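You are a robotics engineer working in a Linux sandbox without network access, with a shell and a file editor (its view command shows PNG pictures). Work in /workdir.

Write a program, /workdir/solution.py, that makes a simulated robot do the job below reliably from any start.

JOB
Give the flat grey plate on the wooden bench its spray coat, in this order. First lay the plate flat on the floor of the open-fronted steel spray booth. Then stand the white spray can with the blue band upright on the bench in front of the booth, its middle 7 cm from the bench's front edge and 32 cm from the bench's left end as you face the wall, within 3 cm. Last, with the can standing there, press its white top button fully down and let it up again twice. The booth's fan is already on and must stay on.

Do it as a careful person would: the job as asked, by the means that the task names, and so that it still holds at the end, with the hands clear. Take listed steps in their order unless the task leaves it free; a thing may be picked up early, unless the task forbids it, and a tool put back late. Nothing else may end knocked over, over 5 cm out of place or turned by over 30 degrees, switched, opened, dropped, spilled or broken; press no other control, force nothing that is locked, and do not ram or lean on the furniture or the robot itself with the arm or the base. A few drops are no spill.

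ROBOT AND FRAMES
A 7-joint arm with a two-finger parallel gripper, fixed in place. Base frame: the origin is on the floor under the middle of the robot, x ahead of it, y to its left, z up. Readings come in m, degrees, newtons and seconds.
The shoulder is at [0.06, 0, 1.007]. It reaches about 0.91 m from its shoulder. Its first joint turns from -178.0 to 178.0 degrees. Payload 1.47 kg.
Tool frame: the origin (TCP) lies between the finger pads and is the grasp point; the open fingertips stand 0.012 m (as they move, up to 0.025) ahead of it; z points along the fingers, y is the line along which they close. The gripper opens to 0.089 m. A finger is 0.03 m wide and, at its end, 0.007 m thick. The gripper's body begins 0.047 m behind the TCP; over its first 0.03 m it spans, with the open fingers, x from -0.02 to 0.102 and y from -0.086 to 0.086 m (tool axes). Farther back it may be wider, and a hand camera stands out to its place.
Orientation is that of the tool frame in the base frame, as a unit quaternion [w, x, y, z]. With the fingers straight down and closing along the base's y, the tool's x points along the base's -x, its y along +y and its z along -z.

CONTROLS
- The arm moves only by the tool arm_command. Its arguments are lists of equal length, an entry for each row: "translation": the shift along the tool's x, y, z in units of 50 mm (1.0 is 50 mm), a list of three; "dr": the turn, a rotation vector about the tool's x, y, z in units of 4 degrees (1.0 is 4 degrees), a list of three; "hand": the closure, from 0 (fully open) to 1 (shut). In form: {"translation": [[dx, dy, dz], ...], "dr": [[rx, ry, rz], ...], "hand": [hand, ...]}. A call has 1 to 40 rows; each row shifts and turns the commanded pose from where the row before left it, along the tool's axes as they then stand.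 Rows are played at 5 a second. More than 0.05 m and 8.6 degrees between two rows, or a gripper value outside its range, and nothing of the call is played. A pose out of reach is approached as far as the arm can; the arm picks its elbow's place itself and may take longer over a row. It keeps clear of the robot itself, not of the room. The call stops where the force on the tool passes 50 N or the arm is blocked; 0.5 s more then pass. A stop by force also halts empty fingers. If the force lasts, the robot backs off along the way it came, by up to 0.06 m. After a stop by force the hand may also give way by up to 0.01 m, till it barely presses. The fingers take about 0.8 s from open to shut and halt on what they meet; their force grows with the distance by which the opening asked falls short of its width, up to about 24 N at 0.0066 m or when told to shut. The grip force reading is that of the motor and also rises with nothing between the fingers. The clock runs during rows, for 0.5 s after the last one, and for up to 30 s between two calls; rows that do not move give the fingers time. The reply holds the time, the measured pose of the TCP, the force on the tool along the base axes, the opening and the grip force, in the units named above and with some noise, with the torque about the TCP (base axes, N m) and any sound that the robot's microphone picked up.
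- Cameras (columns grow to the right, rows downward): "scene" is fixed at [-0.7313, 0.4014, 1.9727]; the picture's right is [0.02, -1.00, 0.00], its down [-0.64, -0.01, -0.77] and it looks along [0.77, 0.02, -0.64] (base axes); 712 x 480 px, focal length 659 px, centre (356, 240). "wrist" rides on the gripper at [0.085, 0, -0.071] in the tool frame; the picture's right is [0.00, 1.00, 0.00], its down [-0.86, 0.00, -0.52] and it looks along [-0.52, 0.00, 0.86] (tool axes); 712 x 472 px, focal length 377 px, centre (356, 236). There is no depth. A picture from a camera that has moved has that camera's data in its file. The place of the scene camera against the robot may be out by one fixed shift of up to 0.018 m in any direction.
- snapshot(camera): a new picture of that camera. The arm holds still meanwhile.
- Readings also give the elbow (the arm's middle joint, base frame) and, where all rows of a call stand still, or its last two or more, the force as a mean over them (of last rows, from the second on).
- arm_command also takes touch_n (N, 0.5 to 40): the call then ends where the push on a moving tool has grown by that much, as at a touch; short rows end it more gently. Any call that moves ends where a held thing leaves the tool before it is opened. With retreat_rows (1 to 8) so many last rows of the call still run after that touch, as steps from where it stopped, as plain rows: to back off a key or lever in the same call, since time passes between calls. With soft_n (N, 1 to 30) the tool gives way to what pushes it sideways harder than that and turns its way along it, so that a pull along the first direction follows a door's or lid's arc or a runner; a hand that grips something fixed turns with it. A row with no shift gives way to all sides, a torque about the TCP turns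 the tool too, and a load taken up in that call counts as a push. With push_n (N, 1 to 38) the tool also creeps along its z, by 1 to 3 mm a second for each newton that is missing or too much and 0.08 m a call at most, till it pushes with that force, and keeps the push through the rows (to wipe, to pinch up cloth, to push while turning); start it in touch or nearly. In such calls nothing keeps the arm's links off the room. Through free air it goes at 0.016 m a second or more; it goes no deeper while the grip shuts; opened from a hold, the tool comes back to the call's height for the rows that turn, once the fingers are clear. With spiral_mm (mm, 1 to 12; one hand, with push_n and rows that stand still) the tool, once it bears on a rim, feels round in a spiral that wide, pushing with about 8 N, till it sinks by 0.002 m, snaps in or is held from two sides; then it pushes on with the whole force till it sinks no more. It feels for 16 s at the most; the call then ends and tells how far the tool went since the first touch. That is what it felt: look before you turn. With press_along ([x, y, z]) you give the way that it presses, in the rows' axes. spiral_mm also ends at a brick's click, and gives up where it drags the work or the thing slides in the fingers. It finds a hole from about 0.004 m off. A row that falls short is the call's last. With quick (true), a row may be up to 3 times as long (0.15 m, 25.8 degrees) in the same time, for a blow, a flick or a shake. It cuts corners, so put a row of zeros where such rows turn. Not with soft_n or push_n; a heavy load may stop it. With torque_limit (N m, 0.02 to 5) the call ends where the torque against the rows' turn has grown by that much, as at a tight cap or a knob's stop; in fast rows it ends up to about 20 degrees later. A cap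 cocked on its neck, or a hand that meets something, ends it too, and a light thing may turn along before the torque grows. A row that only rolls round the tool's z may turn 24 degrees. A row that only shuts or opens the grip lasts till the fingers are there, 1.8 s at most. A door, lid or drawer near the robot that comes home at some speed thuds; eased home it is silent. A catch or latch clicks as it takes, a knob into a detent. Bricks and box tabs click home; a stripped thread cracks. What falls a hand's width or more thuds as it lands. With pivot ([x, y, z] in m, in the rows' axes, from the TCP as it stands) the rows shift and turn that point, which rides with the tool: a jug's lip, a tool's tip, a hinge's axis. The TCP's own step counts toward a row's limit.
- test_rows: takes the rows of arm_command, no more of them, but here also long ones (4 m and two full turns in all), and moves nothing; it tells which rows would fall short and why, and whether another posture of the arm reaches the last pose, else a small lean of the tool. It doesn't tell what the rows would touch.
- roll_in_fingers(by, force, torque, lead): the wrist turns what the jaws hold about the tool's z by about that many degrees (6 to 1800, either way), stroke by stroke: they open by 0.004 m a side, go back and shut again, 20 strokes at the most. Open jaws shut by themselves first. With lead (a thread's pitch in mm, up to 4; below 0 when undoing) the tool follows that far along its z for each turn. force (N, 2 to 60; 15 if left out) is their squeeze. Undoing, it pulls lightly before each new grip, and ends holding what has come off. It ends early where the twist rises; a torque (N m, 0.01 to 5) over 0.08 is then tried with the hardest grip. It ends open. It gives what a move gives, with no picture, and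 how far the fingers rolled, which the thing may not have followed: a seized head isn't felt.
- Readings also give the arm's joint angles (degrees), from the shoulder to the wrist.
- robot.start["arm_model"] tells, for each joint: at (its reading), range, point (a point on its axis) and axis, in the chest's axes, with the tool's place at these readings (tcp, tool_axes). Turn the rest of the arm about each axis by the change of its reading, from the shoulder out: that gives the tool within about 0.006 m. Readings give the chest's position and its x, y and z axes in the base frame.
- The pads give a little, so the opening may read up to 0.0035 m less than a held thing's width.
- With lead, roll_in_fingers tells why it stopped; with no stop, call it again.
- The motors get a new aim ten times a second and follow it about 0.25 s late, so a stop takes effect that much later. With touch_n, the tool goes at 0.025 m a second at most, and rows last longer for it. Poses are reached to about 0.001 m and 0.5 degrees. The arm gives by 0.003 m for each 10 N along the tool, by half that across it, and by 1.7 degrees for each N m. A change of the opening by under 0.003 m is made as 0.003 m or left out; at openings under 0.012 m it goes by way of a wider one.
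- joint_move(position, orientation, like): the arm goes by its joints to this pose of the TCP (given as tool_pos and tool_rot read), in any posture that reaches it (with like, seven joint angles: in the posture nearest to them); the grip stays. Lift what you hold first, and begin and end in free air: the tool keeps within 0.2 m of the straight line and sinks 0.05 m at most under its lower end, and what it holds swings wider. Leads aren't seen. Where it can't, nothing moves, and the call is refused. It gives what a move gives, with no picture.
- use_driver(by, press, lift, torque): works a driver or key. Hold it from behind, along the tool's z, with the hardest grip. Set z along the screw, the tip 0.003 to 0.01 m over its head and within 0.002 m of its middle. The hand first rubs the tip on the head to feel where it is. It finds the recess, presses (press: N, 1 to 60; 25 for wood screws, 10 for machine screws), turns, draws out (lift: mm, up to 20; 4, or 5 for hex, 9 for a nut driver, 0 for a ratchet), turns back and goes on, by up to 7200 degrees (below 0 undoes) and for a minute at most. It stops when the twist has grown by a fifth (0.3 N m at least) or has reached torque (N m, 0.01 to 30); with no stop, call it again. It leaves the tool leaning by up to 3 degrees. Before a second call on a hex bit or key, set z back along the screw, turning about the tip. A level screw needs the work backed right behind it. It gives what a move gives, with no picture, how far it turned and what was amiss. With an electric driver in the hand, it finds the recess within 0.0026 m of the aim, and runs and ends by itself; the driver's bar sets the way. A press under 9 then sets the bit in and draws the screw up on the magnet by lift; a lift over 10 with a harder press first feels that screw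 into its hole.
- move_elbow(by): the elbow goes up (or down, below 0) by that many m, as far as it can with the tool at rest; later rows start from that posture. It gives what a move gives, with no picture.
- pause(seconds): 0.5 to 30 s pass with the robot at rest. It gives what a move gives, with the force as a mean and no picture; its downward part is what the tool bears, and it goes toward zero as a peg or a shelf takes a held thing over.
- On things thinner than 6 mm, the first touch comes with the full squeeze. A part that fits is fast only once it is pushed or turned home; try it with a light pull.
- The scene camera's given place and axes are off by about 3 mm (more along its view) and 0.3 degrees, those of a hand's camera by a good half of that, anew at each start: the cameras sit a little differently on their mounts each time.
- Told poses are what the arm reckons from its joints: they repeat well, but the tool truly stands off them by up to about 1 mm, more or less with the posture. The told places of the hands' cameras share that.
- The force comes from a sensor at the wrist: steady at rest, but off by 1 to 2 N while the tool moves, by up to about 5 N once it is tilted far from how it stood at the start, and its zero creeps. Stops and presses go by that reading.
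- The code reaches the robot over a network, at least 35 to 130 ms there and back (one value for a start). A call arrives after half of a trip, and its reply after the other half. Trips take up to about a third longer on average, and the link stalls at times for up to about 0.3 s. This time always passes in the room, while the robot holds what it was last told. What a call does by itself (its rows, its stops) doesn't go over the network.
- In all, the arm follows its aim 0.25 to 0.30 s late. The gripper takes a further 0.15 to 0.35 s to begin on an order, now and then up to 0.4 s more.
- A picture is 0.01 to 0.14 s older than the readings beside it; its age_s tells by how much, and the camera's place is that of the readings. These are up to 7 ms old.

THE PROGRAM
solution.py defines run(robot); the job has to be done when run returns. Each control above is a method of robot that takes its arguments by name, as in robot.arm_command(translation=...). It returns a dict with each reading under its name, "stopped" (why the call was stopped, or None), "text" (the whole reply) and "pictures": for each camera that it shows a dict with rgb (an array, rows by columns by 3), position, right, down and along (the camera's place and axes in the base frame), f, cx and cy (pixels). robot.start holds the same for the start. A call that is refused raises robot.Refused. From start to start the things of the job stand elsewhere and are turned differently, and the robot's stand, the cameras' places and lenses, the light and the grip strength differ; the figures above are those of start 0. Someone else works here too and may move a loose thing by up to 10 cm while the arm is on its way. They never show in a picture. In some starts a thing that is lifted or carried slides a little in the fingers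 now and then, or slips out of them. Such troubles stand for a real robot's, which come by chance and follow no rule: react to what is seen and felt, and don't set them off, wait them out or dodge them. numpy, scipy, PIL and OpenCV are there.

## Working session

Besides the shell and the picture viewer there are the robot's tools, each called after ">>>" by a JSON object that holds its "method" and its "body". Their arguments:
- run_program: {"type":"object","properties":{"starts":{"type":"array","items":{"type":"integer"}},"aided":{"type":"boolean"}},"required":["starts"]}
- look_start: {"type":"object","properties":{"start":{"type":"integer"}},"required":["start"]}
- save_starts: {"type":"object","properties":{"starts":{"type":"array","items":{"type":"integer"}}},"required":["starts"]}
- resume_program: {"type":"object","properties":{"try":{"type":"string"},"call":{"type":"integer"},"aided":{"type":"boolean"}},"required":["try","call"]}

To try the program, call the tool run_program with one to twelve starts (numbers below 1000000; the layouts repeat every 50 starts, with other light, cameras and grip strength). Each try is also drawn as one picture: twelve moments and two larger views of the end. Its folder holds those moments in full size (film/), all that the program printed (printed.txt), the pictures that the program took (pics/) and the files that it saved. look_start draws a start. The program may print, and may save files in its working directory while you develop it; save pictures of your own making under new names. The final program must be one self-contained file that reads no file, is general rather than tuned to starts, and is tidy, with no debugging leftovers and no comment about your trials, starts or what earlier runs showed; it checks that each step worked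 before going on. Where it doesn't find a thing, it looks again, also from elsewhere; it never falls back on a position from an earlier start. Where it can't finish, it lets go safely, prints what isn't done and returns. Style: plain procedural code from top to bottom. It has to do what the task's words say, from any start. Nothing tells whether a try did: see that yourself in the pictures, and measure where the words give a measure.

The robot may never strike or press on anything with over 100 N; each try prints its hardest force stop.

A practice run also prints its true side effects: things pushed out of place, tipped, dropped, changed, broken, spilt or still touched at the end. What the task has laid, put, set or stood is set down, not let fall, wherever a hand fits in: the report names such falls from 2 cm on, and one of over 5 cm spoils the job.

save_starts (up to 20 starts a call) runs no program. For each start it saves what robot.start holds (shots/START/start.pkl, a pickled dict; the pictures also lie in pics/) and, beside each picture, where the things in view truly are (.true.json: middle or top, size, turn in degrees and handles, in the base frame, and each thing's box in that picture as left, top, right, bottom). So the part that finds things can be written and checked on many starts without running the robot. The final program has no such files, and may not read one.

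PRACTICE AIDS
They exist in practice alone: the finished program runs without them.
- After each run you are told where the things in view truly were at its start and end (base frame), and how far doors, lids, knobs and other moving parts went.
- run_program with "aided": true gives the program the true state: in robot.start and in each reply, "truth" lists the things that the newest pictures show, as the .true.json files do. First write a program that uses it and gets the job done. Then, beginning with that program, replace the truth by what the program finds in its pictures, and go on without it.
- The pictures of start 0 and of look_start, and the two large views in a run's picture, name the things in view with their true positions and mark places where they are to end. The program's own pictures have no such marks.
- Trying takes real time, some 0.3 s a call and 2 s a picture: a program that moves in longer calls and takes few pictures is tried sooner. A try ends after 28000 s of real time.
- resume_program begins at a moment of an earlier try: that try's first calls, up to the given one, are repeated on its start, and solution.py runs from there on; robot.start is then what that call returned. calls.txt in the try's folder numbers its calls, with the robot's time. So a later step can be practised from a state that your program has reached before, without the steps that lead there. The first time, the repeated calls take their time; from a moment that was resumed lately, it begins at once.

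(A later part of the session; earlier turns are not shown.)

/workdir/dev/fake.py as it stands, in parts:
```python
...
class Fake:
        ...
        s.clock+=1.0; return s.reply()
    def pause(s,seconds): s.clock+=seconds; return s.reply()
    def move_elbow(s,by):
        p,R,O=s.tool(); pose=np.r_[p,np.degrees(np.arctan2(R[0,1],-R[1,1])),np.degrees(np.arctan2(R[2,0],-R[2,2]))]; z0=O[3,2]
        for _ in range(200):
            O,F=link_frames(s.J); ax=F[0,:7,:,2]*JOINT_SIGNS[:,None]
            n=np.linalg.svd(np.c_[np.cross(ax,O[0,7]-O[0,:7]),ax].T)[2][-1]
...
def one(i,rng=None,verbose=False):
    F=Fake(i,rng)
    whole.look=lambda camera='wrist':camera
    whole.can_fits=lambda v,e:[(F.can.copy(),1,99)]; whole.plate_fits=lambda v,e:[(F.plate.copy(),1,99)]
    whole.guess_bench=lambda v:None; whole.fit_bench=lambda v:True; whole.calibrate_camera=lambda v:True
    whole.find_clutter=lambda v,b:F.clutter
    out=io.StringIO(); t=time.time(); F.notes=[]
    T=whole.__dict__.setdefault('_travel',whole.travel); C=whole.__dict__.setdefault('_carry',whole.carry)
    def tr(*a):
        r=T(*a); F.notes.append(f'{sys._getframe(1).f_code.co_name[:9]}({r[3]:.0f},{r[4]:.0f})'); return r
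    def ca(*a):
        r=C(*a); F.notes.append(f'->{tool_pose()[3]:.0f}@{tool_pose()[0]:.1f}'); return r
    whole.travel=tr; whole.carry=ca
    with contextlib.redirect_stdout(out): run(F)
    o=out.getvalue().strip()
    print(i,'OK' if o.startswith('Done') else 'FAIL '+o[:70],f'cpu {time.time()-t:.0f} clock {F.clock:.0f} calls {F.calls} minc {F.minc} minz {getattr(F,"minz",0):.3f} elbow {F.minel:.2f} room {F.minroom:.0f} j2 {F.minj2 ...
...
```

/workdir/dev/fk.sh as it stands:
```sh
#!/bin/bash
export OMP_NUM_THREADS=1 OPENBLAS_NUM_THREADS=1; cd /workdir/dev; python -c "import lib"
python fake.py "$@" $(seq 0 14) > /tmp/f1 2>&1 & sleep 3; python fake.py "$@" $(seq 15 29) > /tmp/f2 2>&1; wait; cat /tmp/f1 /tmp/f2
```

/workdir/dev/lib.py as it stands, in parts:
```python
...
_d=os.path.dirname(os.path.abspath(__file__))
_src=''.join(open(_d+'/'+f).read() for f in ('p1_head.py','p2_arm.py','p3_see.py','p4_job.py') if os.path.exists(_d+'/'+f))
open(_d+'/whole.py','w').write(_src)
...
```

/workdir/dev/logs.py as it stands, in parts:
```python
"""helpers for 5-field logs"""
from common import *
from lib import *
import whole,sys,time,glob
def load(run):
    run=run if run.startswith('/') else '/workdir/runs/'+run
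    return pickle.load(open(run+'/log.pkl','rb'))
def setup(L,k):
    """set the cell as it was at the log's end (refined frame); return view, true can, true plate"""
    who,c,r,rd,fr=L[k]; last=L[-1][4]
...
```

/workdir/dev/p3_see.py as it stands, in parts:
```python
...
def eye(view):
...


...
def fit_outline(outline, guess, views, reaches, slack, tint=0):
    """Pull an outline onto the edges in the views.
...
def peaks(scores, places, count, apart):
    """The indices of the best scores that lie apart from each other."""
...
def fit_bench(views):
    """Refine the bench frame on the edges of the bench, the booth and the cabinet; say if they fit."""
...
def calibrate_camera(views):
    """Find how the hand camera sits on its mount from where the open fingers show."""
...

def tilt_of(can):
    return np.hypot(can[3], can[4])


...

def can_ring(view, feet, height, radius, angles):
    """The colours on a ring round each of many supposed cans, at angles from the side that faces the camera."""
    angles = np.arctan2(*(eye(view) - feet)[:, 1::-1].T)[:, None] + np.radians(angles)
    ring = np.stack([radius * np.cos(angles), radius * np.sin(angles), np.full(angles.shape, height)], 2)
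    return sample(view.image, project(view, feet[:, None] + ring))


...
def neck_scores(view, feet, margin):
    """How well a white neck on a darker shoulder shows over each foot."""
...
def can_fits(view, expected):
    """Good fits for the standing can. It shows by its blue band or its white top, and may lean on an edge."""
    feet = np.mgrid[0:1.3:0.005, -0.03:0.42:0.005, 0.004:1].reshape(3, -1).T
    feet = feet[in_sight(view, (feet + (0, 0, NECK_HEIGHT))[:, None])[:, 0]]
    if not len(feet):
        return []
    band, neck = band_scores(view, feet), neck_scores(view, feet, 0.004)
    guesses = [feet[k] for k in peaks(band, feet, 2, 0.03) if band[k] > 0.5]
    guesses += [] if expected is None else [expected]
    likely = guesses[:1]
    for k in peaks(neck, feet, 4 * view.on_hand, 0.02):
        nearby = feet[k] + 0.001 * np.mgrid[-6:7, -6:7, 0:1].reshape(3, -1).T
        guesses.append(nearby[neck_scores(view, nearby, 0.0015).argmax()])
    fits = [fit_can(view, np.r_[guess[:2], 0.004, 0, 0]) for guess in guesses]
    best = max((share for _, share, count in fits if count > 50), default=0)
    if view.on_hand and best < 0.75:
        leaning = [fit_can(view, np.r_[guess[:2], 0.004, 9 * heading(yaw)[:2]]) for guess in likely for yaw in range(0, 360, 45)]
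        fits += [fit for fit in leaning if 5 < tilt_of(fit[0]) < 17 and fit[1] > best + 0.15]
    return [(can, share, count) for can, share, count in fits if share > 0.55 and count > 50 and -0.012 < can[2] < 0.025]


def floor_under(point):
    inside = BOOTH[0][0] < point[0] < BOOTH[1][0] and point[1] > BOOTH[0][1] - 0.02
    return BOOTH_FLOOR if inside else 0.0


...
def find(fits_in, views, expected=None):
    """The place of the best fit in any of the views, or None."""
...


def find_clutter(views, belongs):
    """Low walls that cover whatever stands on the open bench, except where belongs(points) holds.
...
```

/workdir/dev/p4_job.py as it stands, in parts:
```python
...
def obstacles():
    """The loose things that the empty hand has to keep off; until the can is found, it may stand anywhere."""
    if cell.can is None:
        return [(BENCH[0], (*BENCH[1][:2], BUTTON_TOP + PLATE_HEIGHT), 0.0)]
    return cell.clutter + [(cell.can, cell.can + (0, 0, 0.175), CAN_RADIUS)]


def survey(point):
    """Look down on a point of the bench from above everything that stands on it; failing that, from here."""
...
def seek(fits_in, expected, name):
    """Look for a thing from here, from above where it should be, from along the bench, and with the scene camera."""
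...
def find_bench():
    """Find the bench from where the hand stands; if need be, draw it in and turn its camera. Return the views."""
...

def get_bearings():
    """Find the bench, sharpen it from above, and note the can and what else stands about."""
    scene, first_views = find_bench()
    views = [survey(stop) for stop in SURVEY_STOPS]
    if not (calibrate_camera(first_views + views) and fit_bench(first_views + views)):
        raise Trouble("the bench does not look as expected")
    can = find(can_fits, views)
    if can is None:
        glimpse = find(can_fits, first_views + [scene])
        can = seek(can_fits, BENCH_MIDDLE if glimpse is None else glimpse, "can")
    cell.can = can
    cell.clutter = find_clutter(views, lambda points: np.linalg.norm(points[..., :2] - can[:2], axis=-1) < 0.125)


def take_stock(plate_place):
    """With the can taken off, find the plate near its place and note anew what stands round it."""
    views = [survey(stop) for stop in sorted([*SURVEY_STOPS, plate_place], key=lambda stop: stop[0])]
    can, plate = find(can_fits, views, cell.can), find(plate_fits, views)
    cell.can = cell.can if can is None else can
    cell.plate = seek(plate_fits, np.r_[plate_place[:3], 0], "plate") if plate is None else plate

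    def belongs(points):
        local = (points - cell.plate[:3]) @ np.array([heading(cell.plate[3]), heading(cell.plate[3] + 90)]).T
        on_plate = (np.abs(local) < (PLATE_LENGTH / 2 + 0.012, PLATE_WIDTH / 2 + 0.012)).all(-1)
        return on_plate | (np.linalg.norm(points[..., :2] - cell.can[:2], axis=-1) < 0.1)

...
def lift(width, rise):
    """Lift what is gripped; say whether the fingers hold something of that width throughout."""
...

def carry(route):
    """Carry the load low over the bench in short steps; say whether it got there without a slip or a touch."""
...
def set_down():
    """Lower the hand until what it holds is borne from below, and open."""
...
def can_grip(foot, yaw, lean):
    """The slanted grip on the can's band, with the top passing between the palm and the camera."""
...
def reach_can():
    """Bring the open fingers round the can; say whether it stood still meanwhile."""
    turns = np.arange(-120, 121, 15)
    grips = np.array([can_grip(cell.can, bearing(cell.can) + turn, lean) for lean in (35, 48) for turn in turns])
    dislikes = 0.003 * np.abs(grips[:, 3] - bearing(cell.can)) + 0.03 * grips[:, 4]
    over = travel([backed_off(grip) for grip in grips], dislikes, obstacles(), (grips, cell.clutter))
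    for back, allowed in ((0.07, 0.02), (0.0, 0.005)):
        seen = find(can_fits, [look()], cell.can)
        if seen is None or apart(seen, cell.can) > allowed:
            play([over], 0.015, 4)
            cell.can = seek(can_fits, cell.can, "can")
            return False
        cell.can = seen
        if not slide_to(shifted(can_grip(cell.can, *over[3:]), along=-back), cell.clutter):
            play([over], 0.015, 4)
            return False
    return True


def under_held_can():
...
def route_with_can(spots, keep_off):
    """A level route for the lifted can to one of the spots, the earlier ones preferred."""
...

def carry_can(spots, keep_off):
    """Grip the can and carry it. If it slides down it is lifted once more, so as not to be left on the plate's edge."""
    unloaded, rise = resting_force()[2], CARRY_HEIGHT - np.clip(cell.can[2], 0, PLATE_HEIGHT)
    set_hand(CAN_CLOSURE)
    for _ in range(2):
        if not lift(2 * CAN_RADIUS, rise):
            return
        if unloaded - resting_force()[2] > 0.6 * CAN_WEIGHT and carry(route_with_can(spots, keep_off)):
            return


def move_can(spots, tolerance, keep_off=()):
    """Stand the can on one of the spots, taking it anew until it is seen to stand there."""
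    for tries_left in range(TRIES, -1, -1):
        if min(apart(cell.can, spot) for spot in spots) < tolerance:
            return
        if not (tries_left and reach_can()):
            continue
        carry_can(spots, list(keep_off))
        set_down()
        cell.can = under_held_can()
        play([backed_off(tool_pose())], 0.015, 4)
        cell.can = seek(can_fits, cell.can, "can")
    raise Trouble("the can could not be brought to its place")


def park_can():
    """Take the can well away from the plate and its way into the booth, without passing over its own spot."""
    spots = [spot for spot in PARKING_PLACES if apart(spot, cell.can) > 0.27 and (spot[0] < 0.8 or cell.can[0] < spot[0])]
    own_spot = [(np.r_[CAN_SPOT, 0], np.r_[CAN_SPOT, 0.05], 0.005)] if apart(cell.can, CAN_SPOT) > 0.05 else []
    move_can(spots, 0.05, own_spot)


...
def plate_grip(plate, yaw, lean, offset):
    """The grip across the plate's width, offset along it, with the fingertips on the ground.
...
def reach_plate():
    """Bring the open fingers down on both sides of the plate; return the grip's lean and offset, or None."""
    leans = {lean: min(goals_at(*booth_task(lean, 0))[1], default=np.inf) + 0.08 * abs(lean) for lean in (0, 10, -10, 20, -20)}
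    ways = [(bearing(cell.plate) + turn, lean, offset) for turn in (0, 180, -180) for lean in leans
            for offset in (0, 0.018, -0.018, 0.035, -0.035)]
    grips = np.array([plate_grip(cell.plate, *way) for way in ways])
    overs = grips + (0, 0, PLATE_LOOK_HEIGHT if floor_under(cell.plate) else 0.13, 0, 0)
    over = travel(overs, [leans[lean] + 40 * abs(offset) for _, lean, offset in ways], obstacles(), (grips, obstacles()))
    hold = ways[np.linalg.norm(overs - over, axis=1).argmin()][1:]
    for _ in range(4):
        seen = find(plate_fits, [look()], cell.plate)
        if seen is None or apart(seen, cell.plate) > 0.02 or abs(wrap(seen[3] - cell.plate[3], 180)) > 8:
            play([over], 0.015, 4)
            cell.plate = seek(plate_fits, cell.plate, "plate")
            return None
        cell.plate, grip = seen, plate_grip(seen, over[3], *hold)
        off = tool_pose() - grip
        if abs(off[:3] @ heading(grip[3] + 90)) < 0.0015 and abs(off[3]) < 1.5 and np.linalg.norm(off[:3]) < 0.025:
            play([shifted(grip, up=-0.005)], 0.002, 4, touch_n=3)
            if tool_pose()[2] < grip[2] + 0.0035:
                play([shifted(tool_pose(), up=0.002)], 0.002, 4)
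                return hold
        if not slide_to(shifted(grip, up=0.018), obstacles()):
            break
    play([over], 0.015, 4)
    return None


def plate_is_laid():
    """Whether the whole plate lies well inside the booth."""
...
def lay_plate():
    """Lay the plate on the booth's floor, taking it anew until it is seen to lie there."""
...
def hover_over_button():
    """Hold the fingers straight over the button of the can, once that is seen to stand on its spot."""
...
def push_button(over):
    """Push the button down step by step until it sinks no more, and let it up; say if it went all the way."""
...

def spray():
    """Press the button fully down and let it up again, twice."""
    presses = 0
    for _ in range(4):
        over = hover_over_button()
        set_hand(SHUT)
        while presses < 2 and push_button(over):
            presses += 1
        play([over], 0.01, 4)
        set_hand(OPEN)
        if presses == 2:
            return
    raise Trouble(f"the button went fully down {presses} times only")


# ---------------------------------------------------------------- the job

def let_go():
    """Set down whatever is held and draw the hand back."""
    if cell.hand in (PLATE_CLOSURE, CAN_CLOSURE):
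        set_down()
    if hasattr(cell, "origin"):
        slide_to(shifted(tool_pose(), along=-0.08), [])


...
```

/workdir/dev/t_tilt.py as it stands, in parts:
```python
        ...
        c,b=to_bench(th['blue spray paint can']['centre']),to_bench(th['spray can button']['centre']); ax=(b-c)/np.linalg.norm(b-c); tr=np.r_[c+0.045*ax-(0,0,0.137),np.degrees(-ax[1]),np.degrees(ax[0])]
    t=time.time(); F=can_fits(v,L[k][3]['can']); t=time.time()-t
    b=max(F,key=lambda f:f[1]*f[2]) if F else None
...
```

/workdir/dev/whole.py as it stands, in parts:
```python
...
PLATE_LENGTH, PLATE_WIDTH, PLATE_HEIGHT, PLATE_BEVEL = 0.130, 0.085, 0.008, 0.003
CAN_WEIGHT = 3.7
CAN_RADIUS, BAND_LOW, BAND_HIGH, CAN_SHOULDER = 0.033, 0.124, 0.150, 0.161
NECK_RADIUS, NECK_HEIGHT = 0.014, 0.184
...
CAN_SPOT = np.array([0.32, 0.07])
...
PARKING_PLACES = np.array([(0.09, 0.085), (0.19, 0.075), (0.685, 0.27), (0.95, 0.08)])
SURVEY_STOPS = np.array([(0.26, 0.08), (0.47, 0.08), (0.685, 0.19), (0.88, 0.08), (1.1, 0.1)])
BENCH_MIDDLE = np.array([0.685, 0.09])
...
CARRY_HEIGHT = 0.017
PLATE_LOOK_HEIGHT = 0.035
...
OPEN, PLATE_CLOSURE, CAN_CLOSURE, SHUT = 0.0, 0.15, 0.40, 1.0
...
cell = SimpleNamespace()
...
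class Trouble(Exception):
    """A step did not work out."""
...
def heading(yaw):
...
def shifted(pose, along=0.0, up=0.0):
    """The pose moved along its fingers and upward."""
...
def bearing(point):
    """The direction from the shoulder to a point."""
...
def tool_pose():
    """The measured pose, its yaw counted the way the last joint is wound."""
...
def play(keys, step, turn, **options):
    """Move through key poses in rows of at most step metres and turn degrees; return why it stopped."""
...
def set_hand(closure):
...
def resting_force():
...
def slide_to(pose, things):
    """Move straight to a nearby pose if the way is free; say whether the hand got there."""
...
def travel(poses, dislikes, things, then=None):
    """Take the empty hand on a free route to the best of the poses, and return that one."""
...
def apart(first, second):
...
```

```bash
cd /workdir/dev; python - <<'E'
s=open('p3_see.py').read()
old=s[s.index('def tilt_of'):s.index('def can_ring')]
new='''def can_at(place, tilt=(0, 0)):
    return np.r_[place[:2], PLATE_HEIGHT / 2, tilt[:2]]


def leans(can):
    return np.hypot(can[3], can[4]) > 4


def fit_can(view, guess):
    """Fit the can's outline; an upright guess stays upright."""
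    reach = int(np.clip(0.005 * view.f / np.linalg.norm(eye(view) - guess[:3] - (0, 0, NECK_HEIGHT)), 4, 12))
    slack = np.array([0.01, 0.01, 0.003 if view.on_hand else 0.0002] + 2 * [6 if leans(guess) else 0.001])
    return fit_outline(can_outline, guess, [view], [2 * reach] * int(leans(guess)) + [reach, reach // 2 + 2, 4], slack)


'''
s=s.replace(old,new)
old=s[s.index('    guesses = [feet[k] for k in peaks(band'):s.index('def floor_under')]
new='''    guesses = [can_at(feet[k]) for k in peaks(band, feet, 2, 0.03) if band[k] > 0.5]
    guesses += [] if expected is None else [can_at(expected, expected[3:] * leans(expected))]
    tilted = [can_at(guess, 10 * heading(yaw)) for guess in guesses[:1] for yaw in range(0, 360, 45)]
    for k in peaks(neck, feet, 4 * view.on_hand, 0.02):
        nearby = feet[k] + 0.001 * np.mgrid[-6:7, -6:7, 0:1].reshape(3, -1).T
        guesses.append(can_at(nearby[neck_scores(view, nearby, 0.0015).argmax()]))
    fits = [fit_can(view, guess) for guess in guesses]
    best = max((share for _, share, count in fits if count > 50), default=0)
    if view.on_hand and best < 0.75:
        fits += [fit for fit in (fit_can(view, guess) for guess in tilted) if leans(fit[0]) and fit[1] > best + 0.15]
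    return [(can, share, count) for can, share, count in fits if share > 0.55 and count > 50 and -0.012 < can[2] < 0.025]


'''
s=s.replace(old,new)
open('p3_see.py','w').write(s)
E
sed -i "s/can_fits(v,L\[k\]\[3\]\['can'\])/can_fits(v,can_at(L[k][3]['can']))/" t_tilt.py
python -c "import lib"; python t_tilt.py 012_start12 45 | cut -c1-150
cat > t_can2.py <<'E'
from logs import *
n=0;E=[]
for d in sorted(sum([glob.glob('/workdir/runs/'+a) for a in sys.argv[1:]],[])):
    L=load(d)
    for k,l in enumerate(L[:45]):
        if l[1]!='wrist' or k<2 or 'set_down' in l[0] or 'plate' in l[0]: continue
        v,can,pl=setup(L,k); e=l[3]['can']
        F=can_fits(v,None if e is None else can_at(e)); n+=1
        b=max(F,key=lambda f:f[1]*f[2]) if F else None
        if b is None:
            if 'move_can' in l[0] or 'hover' in l[0]: print('MISS',d[-11:],k,l[0])
        elif can is None or apart(b[0],can)>0.004 or leans(b[0]): print('BAD',d[-11:],k,l[0],b,can)
        else: E.append(b[1])
print(n,len(E),np.percentile(E,[0,5,25,50]))
E
python t_can2.py '011_start1*' > /tmp/a & python t_can2.py '012_start2*' '011_start[0245]' > /tmp/b; wait; cat /tmp/a /tmp/b
```

```text
9 n>move_can>set_down>look 0.9s 0 None [ 0.7725  0.0932  0.0068 -4.3881 -1.659 ]
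10 k_can>move_can>seek>look 2.1s 0 None [  0.7659   0.109    0.0031 -10.4397  -4.9794]
11 ove_can>seek>survey>look 0.8s 4 (array([  0.7654,   0.1082,   0.0033, -11.4327,  -4.5659]), np.float64(0.8), np.int64(143)) [  0.7659   0.109    0.
12 ove_can>seek>survey>look 0.7s 2 (array([  0.7663,   0.1086,   0.0043, -11.5573,  -5.4364]), np.float64(0.76), np.int64(143)) [  0.7659   0.109    0
13 ove_can>seek>survey>look 0.8s 0 None [  0.7659   0.109    0.0031 -10.4397  -4.9794]
14 ove_can>seek>survey>look 0.7s 0 None [  0.7659   0.109    0.0031 -10.4397  -4.9794]
15 ove_can>seek>survey>look 0.3s 0 None [  0.7659   0.109    0.0031 -10.4397  -4.9794]
16 ove_can>seek>survey>look 0.3s 0 None [  0.7659   0.109    0.0031 -10.4397  -4.9794]
18 >move_can>reach_can>look 0.9s 3 (array([  0.7656,   0.1082,   0.0027, -11.3592,  -4.5185]), np.float64(0.87), np.int64(141)) [  0.7659   0.109    0
19 _can>reach_can>seek>look 0.8s 2 (array([  0.7656,   0.1086,   0.0025, -11.3266,  -4.5416]), np.float64(0.89), np.int64(141)) [  0.7659   0.109    0
20 ach_can>seek>survey>look 0.8s 3 (array([  0.7654,   0.1084,   0.0034, -11.3514,  -4.694 ]), np.float64(0.89), np.int64(143)) [  0.7659   0.109    0
21 ach_can>seek>survey>look 0.9s 1 (array([  0.7642,   0.1082,   0.003 , -10.8599,  -3.7596]), np.float64(0.81), np.int64(114)) [  0.7659   0.109    0
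22 ach_can>seek>survey>look 0.9s 4 (array([  0.7655,   0.1094,   0.0036, -11.1917,  -5.1659]), np.float64(0.8), np.int64(143)) [  0.7659   0.109    0.
23 ach_can>seek>survey>look 0.7s 0 None [  0.7659   0.109    0.0031 -10.4397  -4.9794]
24 ach_can>seek>survey>look 0.3s 0 None [  0.7659   0.109    0.0031 -10.4397  -4.9794]
25 ach_can>seek>survey>look 0.4s 0 None [  0.7659   0.109    0.0031 -10.4397  -4.9794]
27 >move_can>reach_can>look 0.8s 3 (array([  0.7654,   0.1083,   0.0024, -11.3403,  -4.5045]), np.float64(0.89), np.int64(141)) [  0.7659   0.109    0
28 _can>reach_can>seek>look 0.8s 3 (array([  0.7656,   0.1081,   0.003 , -11.4061,  -4.5087]), np.float64(0.87), np.int64(141)) [  0.7659   0.109    0
29 ach_can>seek>survey>look 0.8s 3 (array([  0.7658,   0.1083,   0.0034, -11.4375,  -4.7533]), np.float64(0.85), np.int64(143)) [  0.7659   0.109    0
30 ach_can>seek>survey>look 0.9s 1 (array([  0.7644,   0.1085,   0.0024, -10.8857,  -3.7546]), np.float64(0.86), np.int64(115)) [  0.7659   0.109    0
31 ach_can>seek>survey>look 1.0s 3 (array([  0.7644,   0.1102,   0.0029, -10.7962,  -4.3158]), np.float64(0.78), np.int64(143)) [  0.7659   0.109    0
32 ach_can>seek>survey>look 0.7s 0 None [  0.7659   0.109    0.0031 -10.4397  -4.9794]
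33 ach_can>seek>survey>look 0.3s 0 None [  0.7659   0.109    0.0031 -10.4397  -4.9794]
34 ach_can>seek>survey>look 0.3s 0 None [  0.7659   0.109    0.0031 -10.4397  -4.9794]
36 >move_can>reach_can>look 0.9s 3 (array([  0.7655,   0.1081,   0.0027, -11.4079,  -4.5065]), np.float64(0.89), np.int64(141)) [  0.7659   0.109    0
37 _can>reach_can>seek>look 0.9s 3 (array([  0.7655,   0.1085,   0.0025, -11.4407,  -4.5354]), np.float64(0.89), np.int64(141)) [  0.7659   0.109    0
38 ach_can>seek>survey>look 0.9s 3 (array([  0.7655,   0.108 ,   0.0034, -11.487 ,  -4.687 ]), np.float64(0.85), np.int64(143)) [  0.7659   0.109    0
39 ach_can>seek>survey>look 1.0s 1 (array([  0.7641,   0.1082,   0.003 , -10.8562,  -3.7107]), np.float64(0.8), np.int64(111)) [  0.7659   0.109    0.
40 ach_can>seek>survey>look 0.8s 2 (array([  0.766 ,   0.1094,   0.0035, -11.3022,  -5.2147]), np.float64(0.78), np.int64(143)) [  0.7659   0.109    0
41 ach_can>seek>survey>look 0.7s 0 None [  0.7659   0.109    0.0031 -10.4397  -4.9794]
42 ach_can>seek>survey>look 0.3s 0 None [  0.7659   0.109    0.0031 -10.4397  -4.9794]
43 ach_can>seek>survey>look 0.3s 0 None [  0.7659   0.109    0.0031 -10.4397  -4.9794]
159 96 [0.7379 0.7766 0.8228 0.8723]
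BAD 012_start24 4 get_bearings>survey>look (array([0.8783, 0.0862, 0.0038, 3.4635, 8.3448]), np.float64(0.5757575757575758), np.int64(66)) [0.883 0.083 0.008]
BAD 012_start25 12 take_stock>survey>look (array([ 0.685 ,  0.269 ,  0.0028,  2.9609, -4.4161]), np.float64(0.873015873015873), np.int64(63)) [ 0.6851  0.2709 -0.    ]
BAD 012_start28 5 get_bearings>survey>look (array([0.6544, 0.1968, 0.0194, 4.0874, 5.6358]), np.float64(0.88), np.int64(75)) [0.6457 0.2028 0.008 ]
231 122 [0.6852 0.7864 0.823  0.8606]
```

```bash
cd /workdir/dev; python - <<'E'
s=open('p3_see.py').read()
s=s.replace('''        fits += [fit for fit in (fit_can(view, guess) for guess in tilted) if leans(fit[0]) and fit[1] > best + 0.15]
''','''        fits += [(can, share, count) for can, share, count in (fit_can(view, guess) for guess in tilted)
                 if leans(can) and share > best + 0.15 and count > 100]
''')
open('p3_see.py','w').write(s)

s=open('p4_job.py').read()
def rep(a,b):
    global s
    assert s.count(a)==1,(a,s.count(a)); s=s.replace(a,b)
def sect(a,b,new):
    global s
    s=s[:s.index(a)]+new+(s[s.index(b):] if b else '')
rep("    return cell.clutter + [(cell.can, cell.can + (0, 0, 0.175), CAN_RADIUS)]",
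    "    return cell.clutter + [(cell.can[:3], cell.can[:3] + (0, 0, 0.175), CAN_RADIUS + 0.008 * leans(cell.can))]")
sect('def get_bearings','    def belongs(points):','''def get_bearings():
    """Find the bench, sharpen it from above, and note the can and what else stands about."""
    scene, first_views = find_bench()
    views = [survey(stop) for stop in SURVEY_STOPS]
    if not (calibrate_camera(first_views + views) and fit_bench(first_views + views)):
        raise Trouble("the bench does not look as expected")
    can = find(can_fits, views)
    if can is None:
        glimpse = find(can_fits, first_views + [scene])
        can = seek(can_fits, can_at(BENCH_MIDDLE) if glimpse is None else glimpse, "can")
    cell.can, cell.plate = can, np.r_[can[:2], 0, 0]  # the plate is first looked for under the can
    cell.clutter = find_clutter(views, lambda points: np.linalg.norm(points[..., :2] - can[:2], axis=-1) < 0.125)


def take_stock():
    """With the can out of the way, find the plate and note anew what stands round it."""
    views = [survey(stop) for stop in sorted([*SURVEY_STOPS, cell.plate], key=lambda stop: stop[0])]
    can, plate = find(can_fits, views, cell.can), find(plate_fits, views)
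    cell.can = cell.can if can is None else can
    cell.plate = seek(plate_fits, cell.plate, "plate") if plate is None else plate

''')
rep('''    grips = np.array([can_grip(cell.can, bearing(cell.can) + turn, lean) for lean in (35, 48) for turn in turns])
''','''    slants = (48,) if leans(cell.can) else (35, 48)
    grips = np.array([can_grip(cell.can, bearing(cell.can) + turn, lean) for lean in slants for turn in turns])
''')
sect('def carry_can','def move_can','''def carry_can(spots, keep_off):
    """Grip the can and carry it. If it slides down by the plate it is lifted again, so as not to be left on its edge."""
    unloaded, first_rise = resting_force()[2], CARRY_HEIGHT - np.clip(cell.can[2], 0, PLATE_HEIGHT)
    set_hand(CAN_CLOSURE)
    for rise in (first_rise, 0.008, 0.007, 0.007):
        if not lift(2 * CAN_RADIUS, rise):
            return
        arrived = unloaded - resting_force()[2] > 0.6 * CAN_WEIGHT and carry(route_with_can(spots, keep_off))
        if arrived or apart(under_held_can(), cell.plate) > 0.16:
            return


''')
rep("        cell.can = under_held_can()\n","        cell.can = can_at(under_held_can())\n")
rep('''    spots = [spot for spot in PARKING_PLACES if apart(spot, cell.can) > 0.27 and (spot[0] < 0.8 or cell.can[0] < spot[0])]''',
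'''    spots = [spot for spot in PARKING_PLACES if apart(spot, cell.plate) > 0.27 and (spot[0] < 0.8 or cell.plate[0] < spot[0])]''')
sect('    ways = [(bearing(cell.plate) + turn','    for _ in range(4):\n        seen = find(plate_fits','''    ways = [(bearing(cell.plate) + turn, lean, offset) for turn in (0, 180, -180) for lean in leans
            for offset in (0, 0.018, -0.018, 0.035, -0.035)] * 2
    grips = np.array([plate_grip(cell.plate, *way) for way in ways])
    low = np.arange(len(ways)) < len(ways) / 2
    overs = grips + np.outer(np.where(low, PLATE_LOOK_HEIGHT, 0.13), (0, 0, 1, 0, 0))
    dislikes = np.array([leans[lean] + 40 * abs(offset) for _, lean, offset in ways]) + 1.5 * low
    over = travel(overs, dislikes, obstacles(), (grips, obstacles()))
    hold = ways[np.linalg.norm(overs - over, axis=1).argmin()][1:]
''')
s=s.replace("    leans = {lean: min(","    costs = {lean: min(").replace("for lean in leans\n","for lean in costs\n").replace("[leans[lean] +","[costs[lean] +")
sect('def spray','# ---------------------------------------------------------------- the job','''def spray():
    """Press the button fully down and let it up again, twice."""
    for _ in range(4):
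        over = hover_over_button()
        set_hand(SHUT)
        while cell.presses < 2 and push_button(over):
            cell.presses += 1
        play([over], 0.01, 4)
        set_hand(OPEN)
        cell.can = seek(can_fits, cell.can, "can")
        if cell.presses == 2:
            return
    raise Trouble("the button does not go fully down")


''')
sect('def let_go',None,'''def arrange(tolerance):
    """Get the plate into the booth, then the can onto its spot; start again if the plate has been moved meanwhile."""
    for _ in range(3):
        if not plate_is_laid():
            park_can()
            take_stock()
            lay_plate()
        move_can([CAN_SPOT], tolerance)
        cell.plate = seek(plate_fits, cell.plate, "plate")
        if plate_is_laid():
            return
    raise Trouble("the plate does not stay in the booth")


def let_go():
    """Set down whatever is held and draw the hand back."""
    if cell.hand in (PLATE_CLOSURE, CAN_CLOSURE):
        set_down()
    if hasattr(cell, "origin"):
        slide_to(shifted(tool_pose(), along=-0.08), [])


def run(robot):
    cell.robot, cell.reading, cell.hand, cell.presses = robot, robot.start, OPEN, 0
    cell.camera_shift, cell.can, cell.plate, cell.clutter, cell.refused = np.zeros(3), None, None, [], []
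    try:
        get_bearings()
        arrange(0.015)
        spray()
        arrange(0.022)
        survey(BENCH_MIDDLE)
        print("Done: the plate lies in the booth, the can stands on its spot, and its button was pressed twice.")
    except (Trouble, robot.Refused) as trouble:
        let_go()
        steps = {"lay the plate in the booth": cell.plate is not None and plate_is_laid(),
                 "stand the can on its spot": cell.can is not None and apart(cell.can, CAN_SPOT) < 0.022,
                 "press the button twice": cell.presses == 2}
        left = [step for step, done in steps.items() if not done]
        print(f"Stopped because {trouble}. Not done: {'; '.join(left) or 'the final check'}.")
''')
open('p4_job.py','w').write(s)

s=open('fake.py').read()
s=s.replace("whole.can_fits=lambda v,e:[(F.can.copy(),1,99)]","whole.can_fits=lambda v,e:[(np.r_[F.can,0,0],1,99)]")
s=s.replace("    def pause(s,seconds):","""    def pause(s,seconds):
        if os.environ.get('MV') and s.held=='can' and s.plate[1]>0.3 and not hasattr(s,'moved'):
            r=np.random.default_rng(); s.moved=1; s.plate=s.plate+np.r_[r.uniform(0.05,0.1)*heading(r.uniform(0,360)),r.uniform(-25,25)]; s.notes.append(f'MOVED{s.plate[:2].round(2)}')
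        return s.pause2(seconds)
    def pause2(s,seconds):""")
open('fake.py','w').write(s)
E
MV=1 timeout 570 ./fk.sh | cut -c1-330
```

```text
0 OK cpu 10 clock 245 calls 246 minc (0.025, 'spray>hover_over_button>tr>travel>hop') minz 0.015 elbow 0.14 room 15 j2 -53 reach_can(138,35) ->160@0.1 reach_pla(133,10) ->129@0.3 reach_can(160,35) MOVED[0.31 0.45] ->159@0.3 reach_can(159,35) ->160@0.1 reach_pla(130,20) ->129@0.4 reach_can(160,35) ->159@0.3 hover_ove(159,0) 
1 OK cpu 10 clock 329 calls 330 minc (0.02, 'arrange>lay_plate>ca>carry>hop') minz 0.015 elbow 0.16 room 15 j2 -57 reach_can(83,35) ->163@0.1 reach_pla(-99,-10) ->235@0.3 reach_can(163,35) MOVED[0.31 0.26] ->164@0.3 reach_can(164,35) ->163@0.1 reach_pla(75,0) ->-50@0.3 reach_can(163,35) ->164@0.3 hover_ove(164,0) 
2 OK cpu 9 clock 262 calls 261 minc (0.024, 'take_stock>survey>tr>travel>hop') minz 0.015 elbow 0.15 room 12 j2 -60 reach_can(74,35) ->162@0.1 reach_pla(50,10) ->70@0.3 reach_can(162,48) MOVED[0.31 0.26] ->158@0.3 reach_can(143,35) ->177@0.1 reach_pla(57,10) ->25@0.3 reach_can(162,48) ->158@0.3 hover_ove(158,0) 
3 OK cpu 10 clock 306 calls 307 minc (0.024, 'move_can>reach_can>tr>travel>hop') minz 0.014 elbow 0.16 room 13 j2 -64 reach_can(94,35) ->161@0.1 reach_pla(-95,-10) ->-54@0.4 reach_can(161,35) MOVED[0.36 0.45] ->158@0.3 reach_can(158,35) ->161@0.1 reach_pla(-58,-10) ->-54@0.3 reach_can(161,35) ->158@0.3 hover_ove(158,0) 
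4 OK cpu 11 clock 277 calls 278 minc (0.022, 'run>survey>tr>travel>hop') minz 0.014 elbow 0.18 room 6 j2 -62 reach_can(58,35) ->160@0.1 reach_pla(66,20) ->63@0.3 reach_can(160,35) MOVED[0.36 0.41] ->158@0.3 reach_can(158,35) ->160@0.1 reach_pla(68,20) ->63@0.3 reach_can(160,35) ->158@0.3 hover_ove(158,0) 
5 FAIL Stopped because the hand found no free way. Not done: lay the plate in cpu 11 clock 177 calls 171 minc (0.03, 'move_can>reach_can>tr>travel>hop') minz 0.014 elbow 0.16 room 14 j2 -55 reach_can(97,35) ->96@0.1 reach_pla(144,20) ->142@0.3 reach_can(156,35) MOVED[0.31 0.44] ->156@0.3 reach_can(156,35) ->156@0.1 
6 OK cpu 12 clock 299 calls 300 minc (0.018, 'arrange>lay_plate>ca>carry>hop') minz 0.015 elbow 0.17 room 12 j2 -65 reach_can(120,35) ->118@0.1 reach_pla(109,-10) ->233@0.3 reach_can(163,35) MOVED[0.41 0.37] ->176@0.3 reach_can(176,35) ->163@0.1 reach_pla(77,20) ->83@0.3 reach_can(118,35) ->101@0.3 hover_ove(26,0) 
7 OK cpu 10 clock 302 calls 303 minc (0.022, 'one>run>arrange>lay_plate>lift') minz 0.015 elbow 0.15 room 15 j2 -60 reach_can(59,35) ->169@0.1 reach_pla(-67,-10) ->-29@0.3 reach_can(169,35) MOVED[0.39 0.35] ->163@0.3 reach_can(148,35) ->169@0.1 reach_pla(-31,0) ->-44@0.3 reach_can(169,35) ->163@0.3 hover_ove(163,0) 
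8 OK cpu 10 clock 289 calls 292 minc (0.021, 'one>run>arrange>lay_plate>lift') minz 0.015 elbow 0.16 room 12 j2 -57 reach_can(85,35) ->84@0.1 reach_pla(150,-10) ->216@0.3 reach_can(174,35) MOVED[0.39 0.34] ->171@0.3 reach_can(171,35) ->174@0.1 reach_pla(48,10) ->51@0.3 reach_can(114,35) ->96@0.3 hover_ove(141,0) 
9 OK cpu 13 clock 311 calls 312 minc (0.01, 'take_stock>survey>tr>travel>hop') minz 0.015 elbow 0.11 room 12 j2 -77 reach_can(86,35) ->84@0.1 reach_pla(155,10) ->93@0.3 reach_can(114,35) MOVED[0.26 0.4 ] ->79@0.3 reach_can(79,35) ->84@0.1 reach_pla(77,20) ->78@0.3 reach_can(114,35) ->79@0.3 hover_ove(19,0) 
10 OK cpu 11 clock 280 calls 281 minc (0.023, 'get_bearings>survey>tr>travel>hop') minz 0.015 elbow 0.14 room 15 j2 -60 reach_can(85,35) ->80@0.1 reach_pla(170,0) ->182@0.3 reach_can(170,35) MOVED[0.38 0.4 ] ->165@0.3 reach_can(165,35) ->170@0.1 reach_pla(24,20) ->32@0.3 reach_can(110,35) ->90@0.3 hover_ove(30,0) 
11 OK cpu 12 clock 286 calls 287 minc (0.025, 'spray>hover_over_button>tr>travel>hop') minz 0.015 elbow 0.21 room 8 j2 -55 reach_can(69,35) ->169@0.1 reach_pla(135,20) ->103@0.3 reach_can(169,35) MOVED[0.41 0.33] ->175@0.3 reach_can(175,35) ->169@0.1 reach_pla(84,20) ->103@0.3 reach_can(169,35) ->175@0.3 hover_ove(175,0) 
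12 OK cpu 9 clock 302 calls 303 minc (0.023, 'take_stock>survey>tr>travel>hop') minz 0.015 elbow 0.13 room 16 j2 -73 reach_can(67,35) ->83@0.1 reach_pla(23,10) ->-26@0.3 reach_can(113,35) MOVED[0.37 0.28] ->38@0.3 reach_can(23,35) ->83@0.1 reach_pla(-19,-20) ->-56@0.3 reach_can(113,35) ->53@0.3 hover_ove(23,0) 
13 OK cpu 6 clock 182 calls 186 minc (0.024, 'run>survey>tr>travel>hop') minz 0.015 elbow 0.21 room 1 j2 -55 reach_can(90,35) ->161@0.1 reach_pla(239,-20) ->261@0.3 reach_can(161,35) MOVED[0.39 0.34] ->158@0.3 hover_ove(158,0) 
14 OK cpu 10 clock 257 calls 257 minc (0.02, 'arrange>park_can>move_can>reach_can>slide_to') minz 0.015 elbow 0.15 room 12 j2 -60 reach_can(137,48) ->175@0.1 reach_pla(87,10) ->84@0.3 reach_can(160,35) MOVED[0.42 0.32] ->159@0.3 reach_can(159,35) ->160@0.1 reach_pla(71,10) ->69@0.3 reach_can(160,35) ->159@0.3 hover_ove(159,0) 
15 OK cpu 12 clock 287 calls 288 minc (0.022, 'arrange>lay_plate>ca>carry>hop') minz 0.015 elbow 0.17 room 8 j2 -64 reach_can(70,35) ->169@0.1 reach_pla(166,20) ->103@0.3 reach_can(169,35) MOVED[0.31 0.42] ->175@0.3 reach_can(175,35) ->169@0.1 reach_pla(99,20) ->103@0.3 reach_can(169,35) ->175@0.3 hover_ove(175,0) 
16 OK cpu 10 clock 280 calls 281 minc (0.023, 'run>survey>tr>travel>hop') minz 0.015 elbow 0.15 room 13 j2 -51 reach_can(110,35) ->85@0.1 reach_pla(68,10) ->69@0.3 reach_can(160,35) MOVED[0.42 0.34] ->159@0.3 reach_can(159,35) ->160@0.1 reach_pla(54,10) ->69@0.3 reach_can(160,35) ->159@0.3 hover_ove(159,0) 
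17 OK cpu 10 clock 253 calls 254 minc (0.022, 'run>survey>tr>travel>hop') minz 0.015 elbow 0.14 room 13 j2 -55 reach_can(124,35) ->153@0.1 reach_pla(60,10) ->109@0.3 reach_can(168,35) MOVED[0.32 0.41] ->166@0.3 reach_can(151,35) ->153@0.1 reach_pla(120,20) ->124@0.3 reach_can(168,35) ->166@0.3 hover_ove(166,0) 
18 OK cpu 9 clock 247 calls 248 minc (0.024, 'spray>hover_over_button>tr>travel>hop') minz 0.015 elbow 0.17 room 18 j2 -58 reach_can(135,35) ->160@0.1 reach_pla(163,10) ->114@0.3 reach_can(160,35) MOVED[0.36 0.27] ->159@0.3 reach_can(159,35) ->160@0.1 reach_pla(90,10) ->84@0.3 reach_can(160,35) ->159@0.3 hover_ove(159,0) 
19 OK cpu 9 clock 254 calls 254 minc (0.025, 'spray>hover_over_button>tr>travel>hop') minz 0.015 elbow 0.18 room 9 j2 -60 reach_can(20,48) ->170@0.2 reach_pla(172,10) ->66@0.3 reach_can(170,35) MOVED[0.36 0.4 ] ->173@0.3 reach_can(173,35) ->161@0.1 reach_pla(71,20) ->66@0.3 reach_can(161,35) ->158@0.3 hover_ove(158,0) 
20 OK cpu 11 clock 292 calls 293 minc (0.016, 'get_bearings>survey>tr>travel>hop') minz 0.014 elbow 0.14 room 15 j2 -68 reach_can(71,35) ->78@0.1 reach_pla(-12,10) ->75@0.3 reach_can(123,35) MOVED[0.36 0.44] ->136@0.3 reach_can(166,35) ->168@0.1 reach_pla(61,20) ->60@0.3 reach_can(153,35) ->166@0.3 hover_ove(166,0) 
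21 OK cpu 11 clock 305 calls 305 minc (0.022, 'lay_plate>reach_plate>tr>travel>hop') minz 0.015 elbow 0.16 room 5 j2 -66 reach_can(79,48) ->169@0.1 reach_pla(4,-20) ->238@0.3 reach_can(169,35) MOVED[0.28 0.34] ->175@0.3 reach_can(175,35) ->169@0.1 reach_pla(66,20) ->73@0.3 reach_can(139,35) ->175@0.3 hover_ove(175,0) 
22 OK cpu 10 clock 286 calls 287 minc (0.02, 'take_stock>survey>tr>travel>hop') minz 0.015 elbow 0.12 room 5 j2 -53 reach_can(131,35) ->100@0.1 reach_pla(169,-10) ->279@0.3 reach_can(160,35) MOVED[0.33 0.3 ] ->159@0.3 reach_can(159,35) ->160@0.1 reach_pla(93,10) ->69@0.3 reach_can(160,35) ->159@0.3 hover_ove(159,0) 
23 OK cpu 10 clock 246 calls 247 minc (0.024, 'move_can>carry_can>ca>carry>hop') minz 0.015 elbow 0.14 room 18 j2 -55 reach_can(164,35) ->174@0.1 reach_pla(208,0) ->186@0.3 reach_can(174,35) MOVED[0.41 0.33] ->171@0.3 reach_can(156,35) ->174@0.1 reach_pla(-5,20) ->21@0.3 reach_can(114,35) ->111@0.3 hover_ove(141,0) 
24 OK cpu 8 clock 212 calls 216 minc (0.022, 'run>survey>tr>travel>hop') minz 0.015 elbow 0.18 room 16 j2 -63 reach_can(67,35) ->154@0.1 reach_pla(-56,-10) ->193@0.3 reach_can(169,35) MOVED[0.26 0.38] ->175@0.3 hover_ove(160,0) 
25 OK cpu 12 clock 335 calls 335 minc (0.022, 'spray>hover_over_button>tr>travel>hop') minz 0.015 elbow 0.13 room 2 j2 -73 reach_can(43,35) ->163@0.2 reach_pla(-7,20) ->50@0.3 reach_can(163,48) MOVED[0.27 0.3 ] ->160@0.3 reach_can(160,35) ->92@1.0 reach_pla(34,20) ->50@0.3 reach_can(47,35) ->145@0.3 hover_ove(25,0) 
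26 OK cpu 10 clock 259 calls 259 minc (0.026, 'run>survey>tr>travel>hop') minz 0.015 elbow 0.18 room 16 j2 -57 reach_can(137,48) ->167@0.1 reach_pla(84,10) ->91@0.3 reach_can(107,35) MOVED[0.38 0.31] ->87@0.3 reach_can(87,35) ->92@0.1 reach_pla(106,10) ->91@0.3 reach_can(107,35) ->102@0.3 hover_ove(147,0) 
27 OK cpu 10 clock 297 calls 298 minc (0.026, 'arrange>lay_plate>ca>carry>hop') minz 0.015 elbow 0.14 room 14 j2 -54 reach_can(89,35) ->172@0.1 reach_pla(-95,-10) ->215@0.3 reach_can(172,35) MOVED[0.3  0.29] ->169@0.3 reach_can(154,35) ->172@0.1 reach_pla(18,0) ->50@0.3 reach_can(172,35) ->169@0.3 hover_ove(169,0) 
28 OK cpu 10 clock 312 calls 313 minc (0.023, 'run>survey>tr>travel>hop') minz 0.015 elbow 0.15 room 8 j2 -67 reach_can(124,35) ->116@0.1 reach_pla(72,20) ->67@0.3 reach_can(116,35) MOVED[0.27 0.29] ->59@0.3 reach_can(59,35) ->64@0.9 reach_pla(71,10) ->52@0.3 reach_can(64,35) ->29@0.3 hover_ove(29,0) 
29 OK cpu 10 clock 284 calls 285 minc (0.021, 'run>survey>tr>travel>hop') minz 0.015 elbow 0.12 room 6 j2 -74 reach_can(80,35) ->169@0.1 reach_pla(-117,-20) ->-62@0.3 reach_can(169,35) MOVED[0.35 0.42] ->175@0.3 reach_can(175,35) ->169@0.1 reach_pla(-72,-20) ->-62@0.3 reach_can(169,35) ->175@0.3 hover_ove(175,0) 
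```

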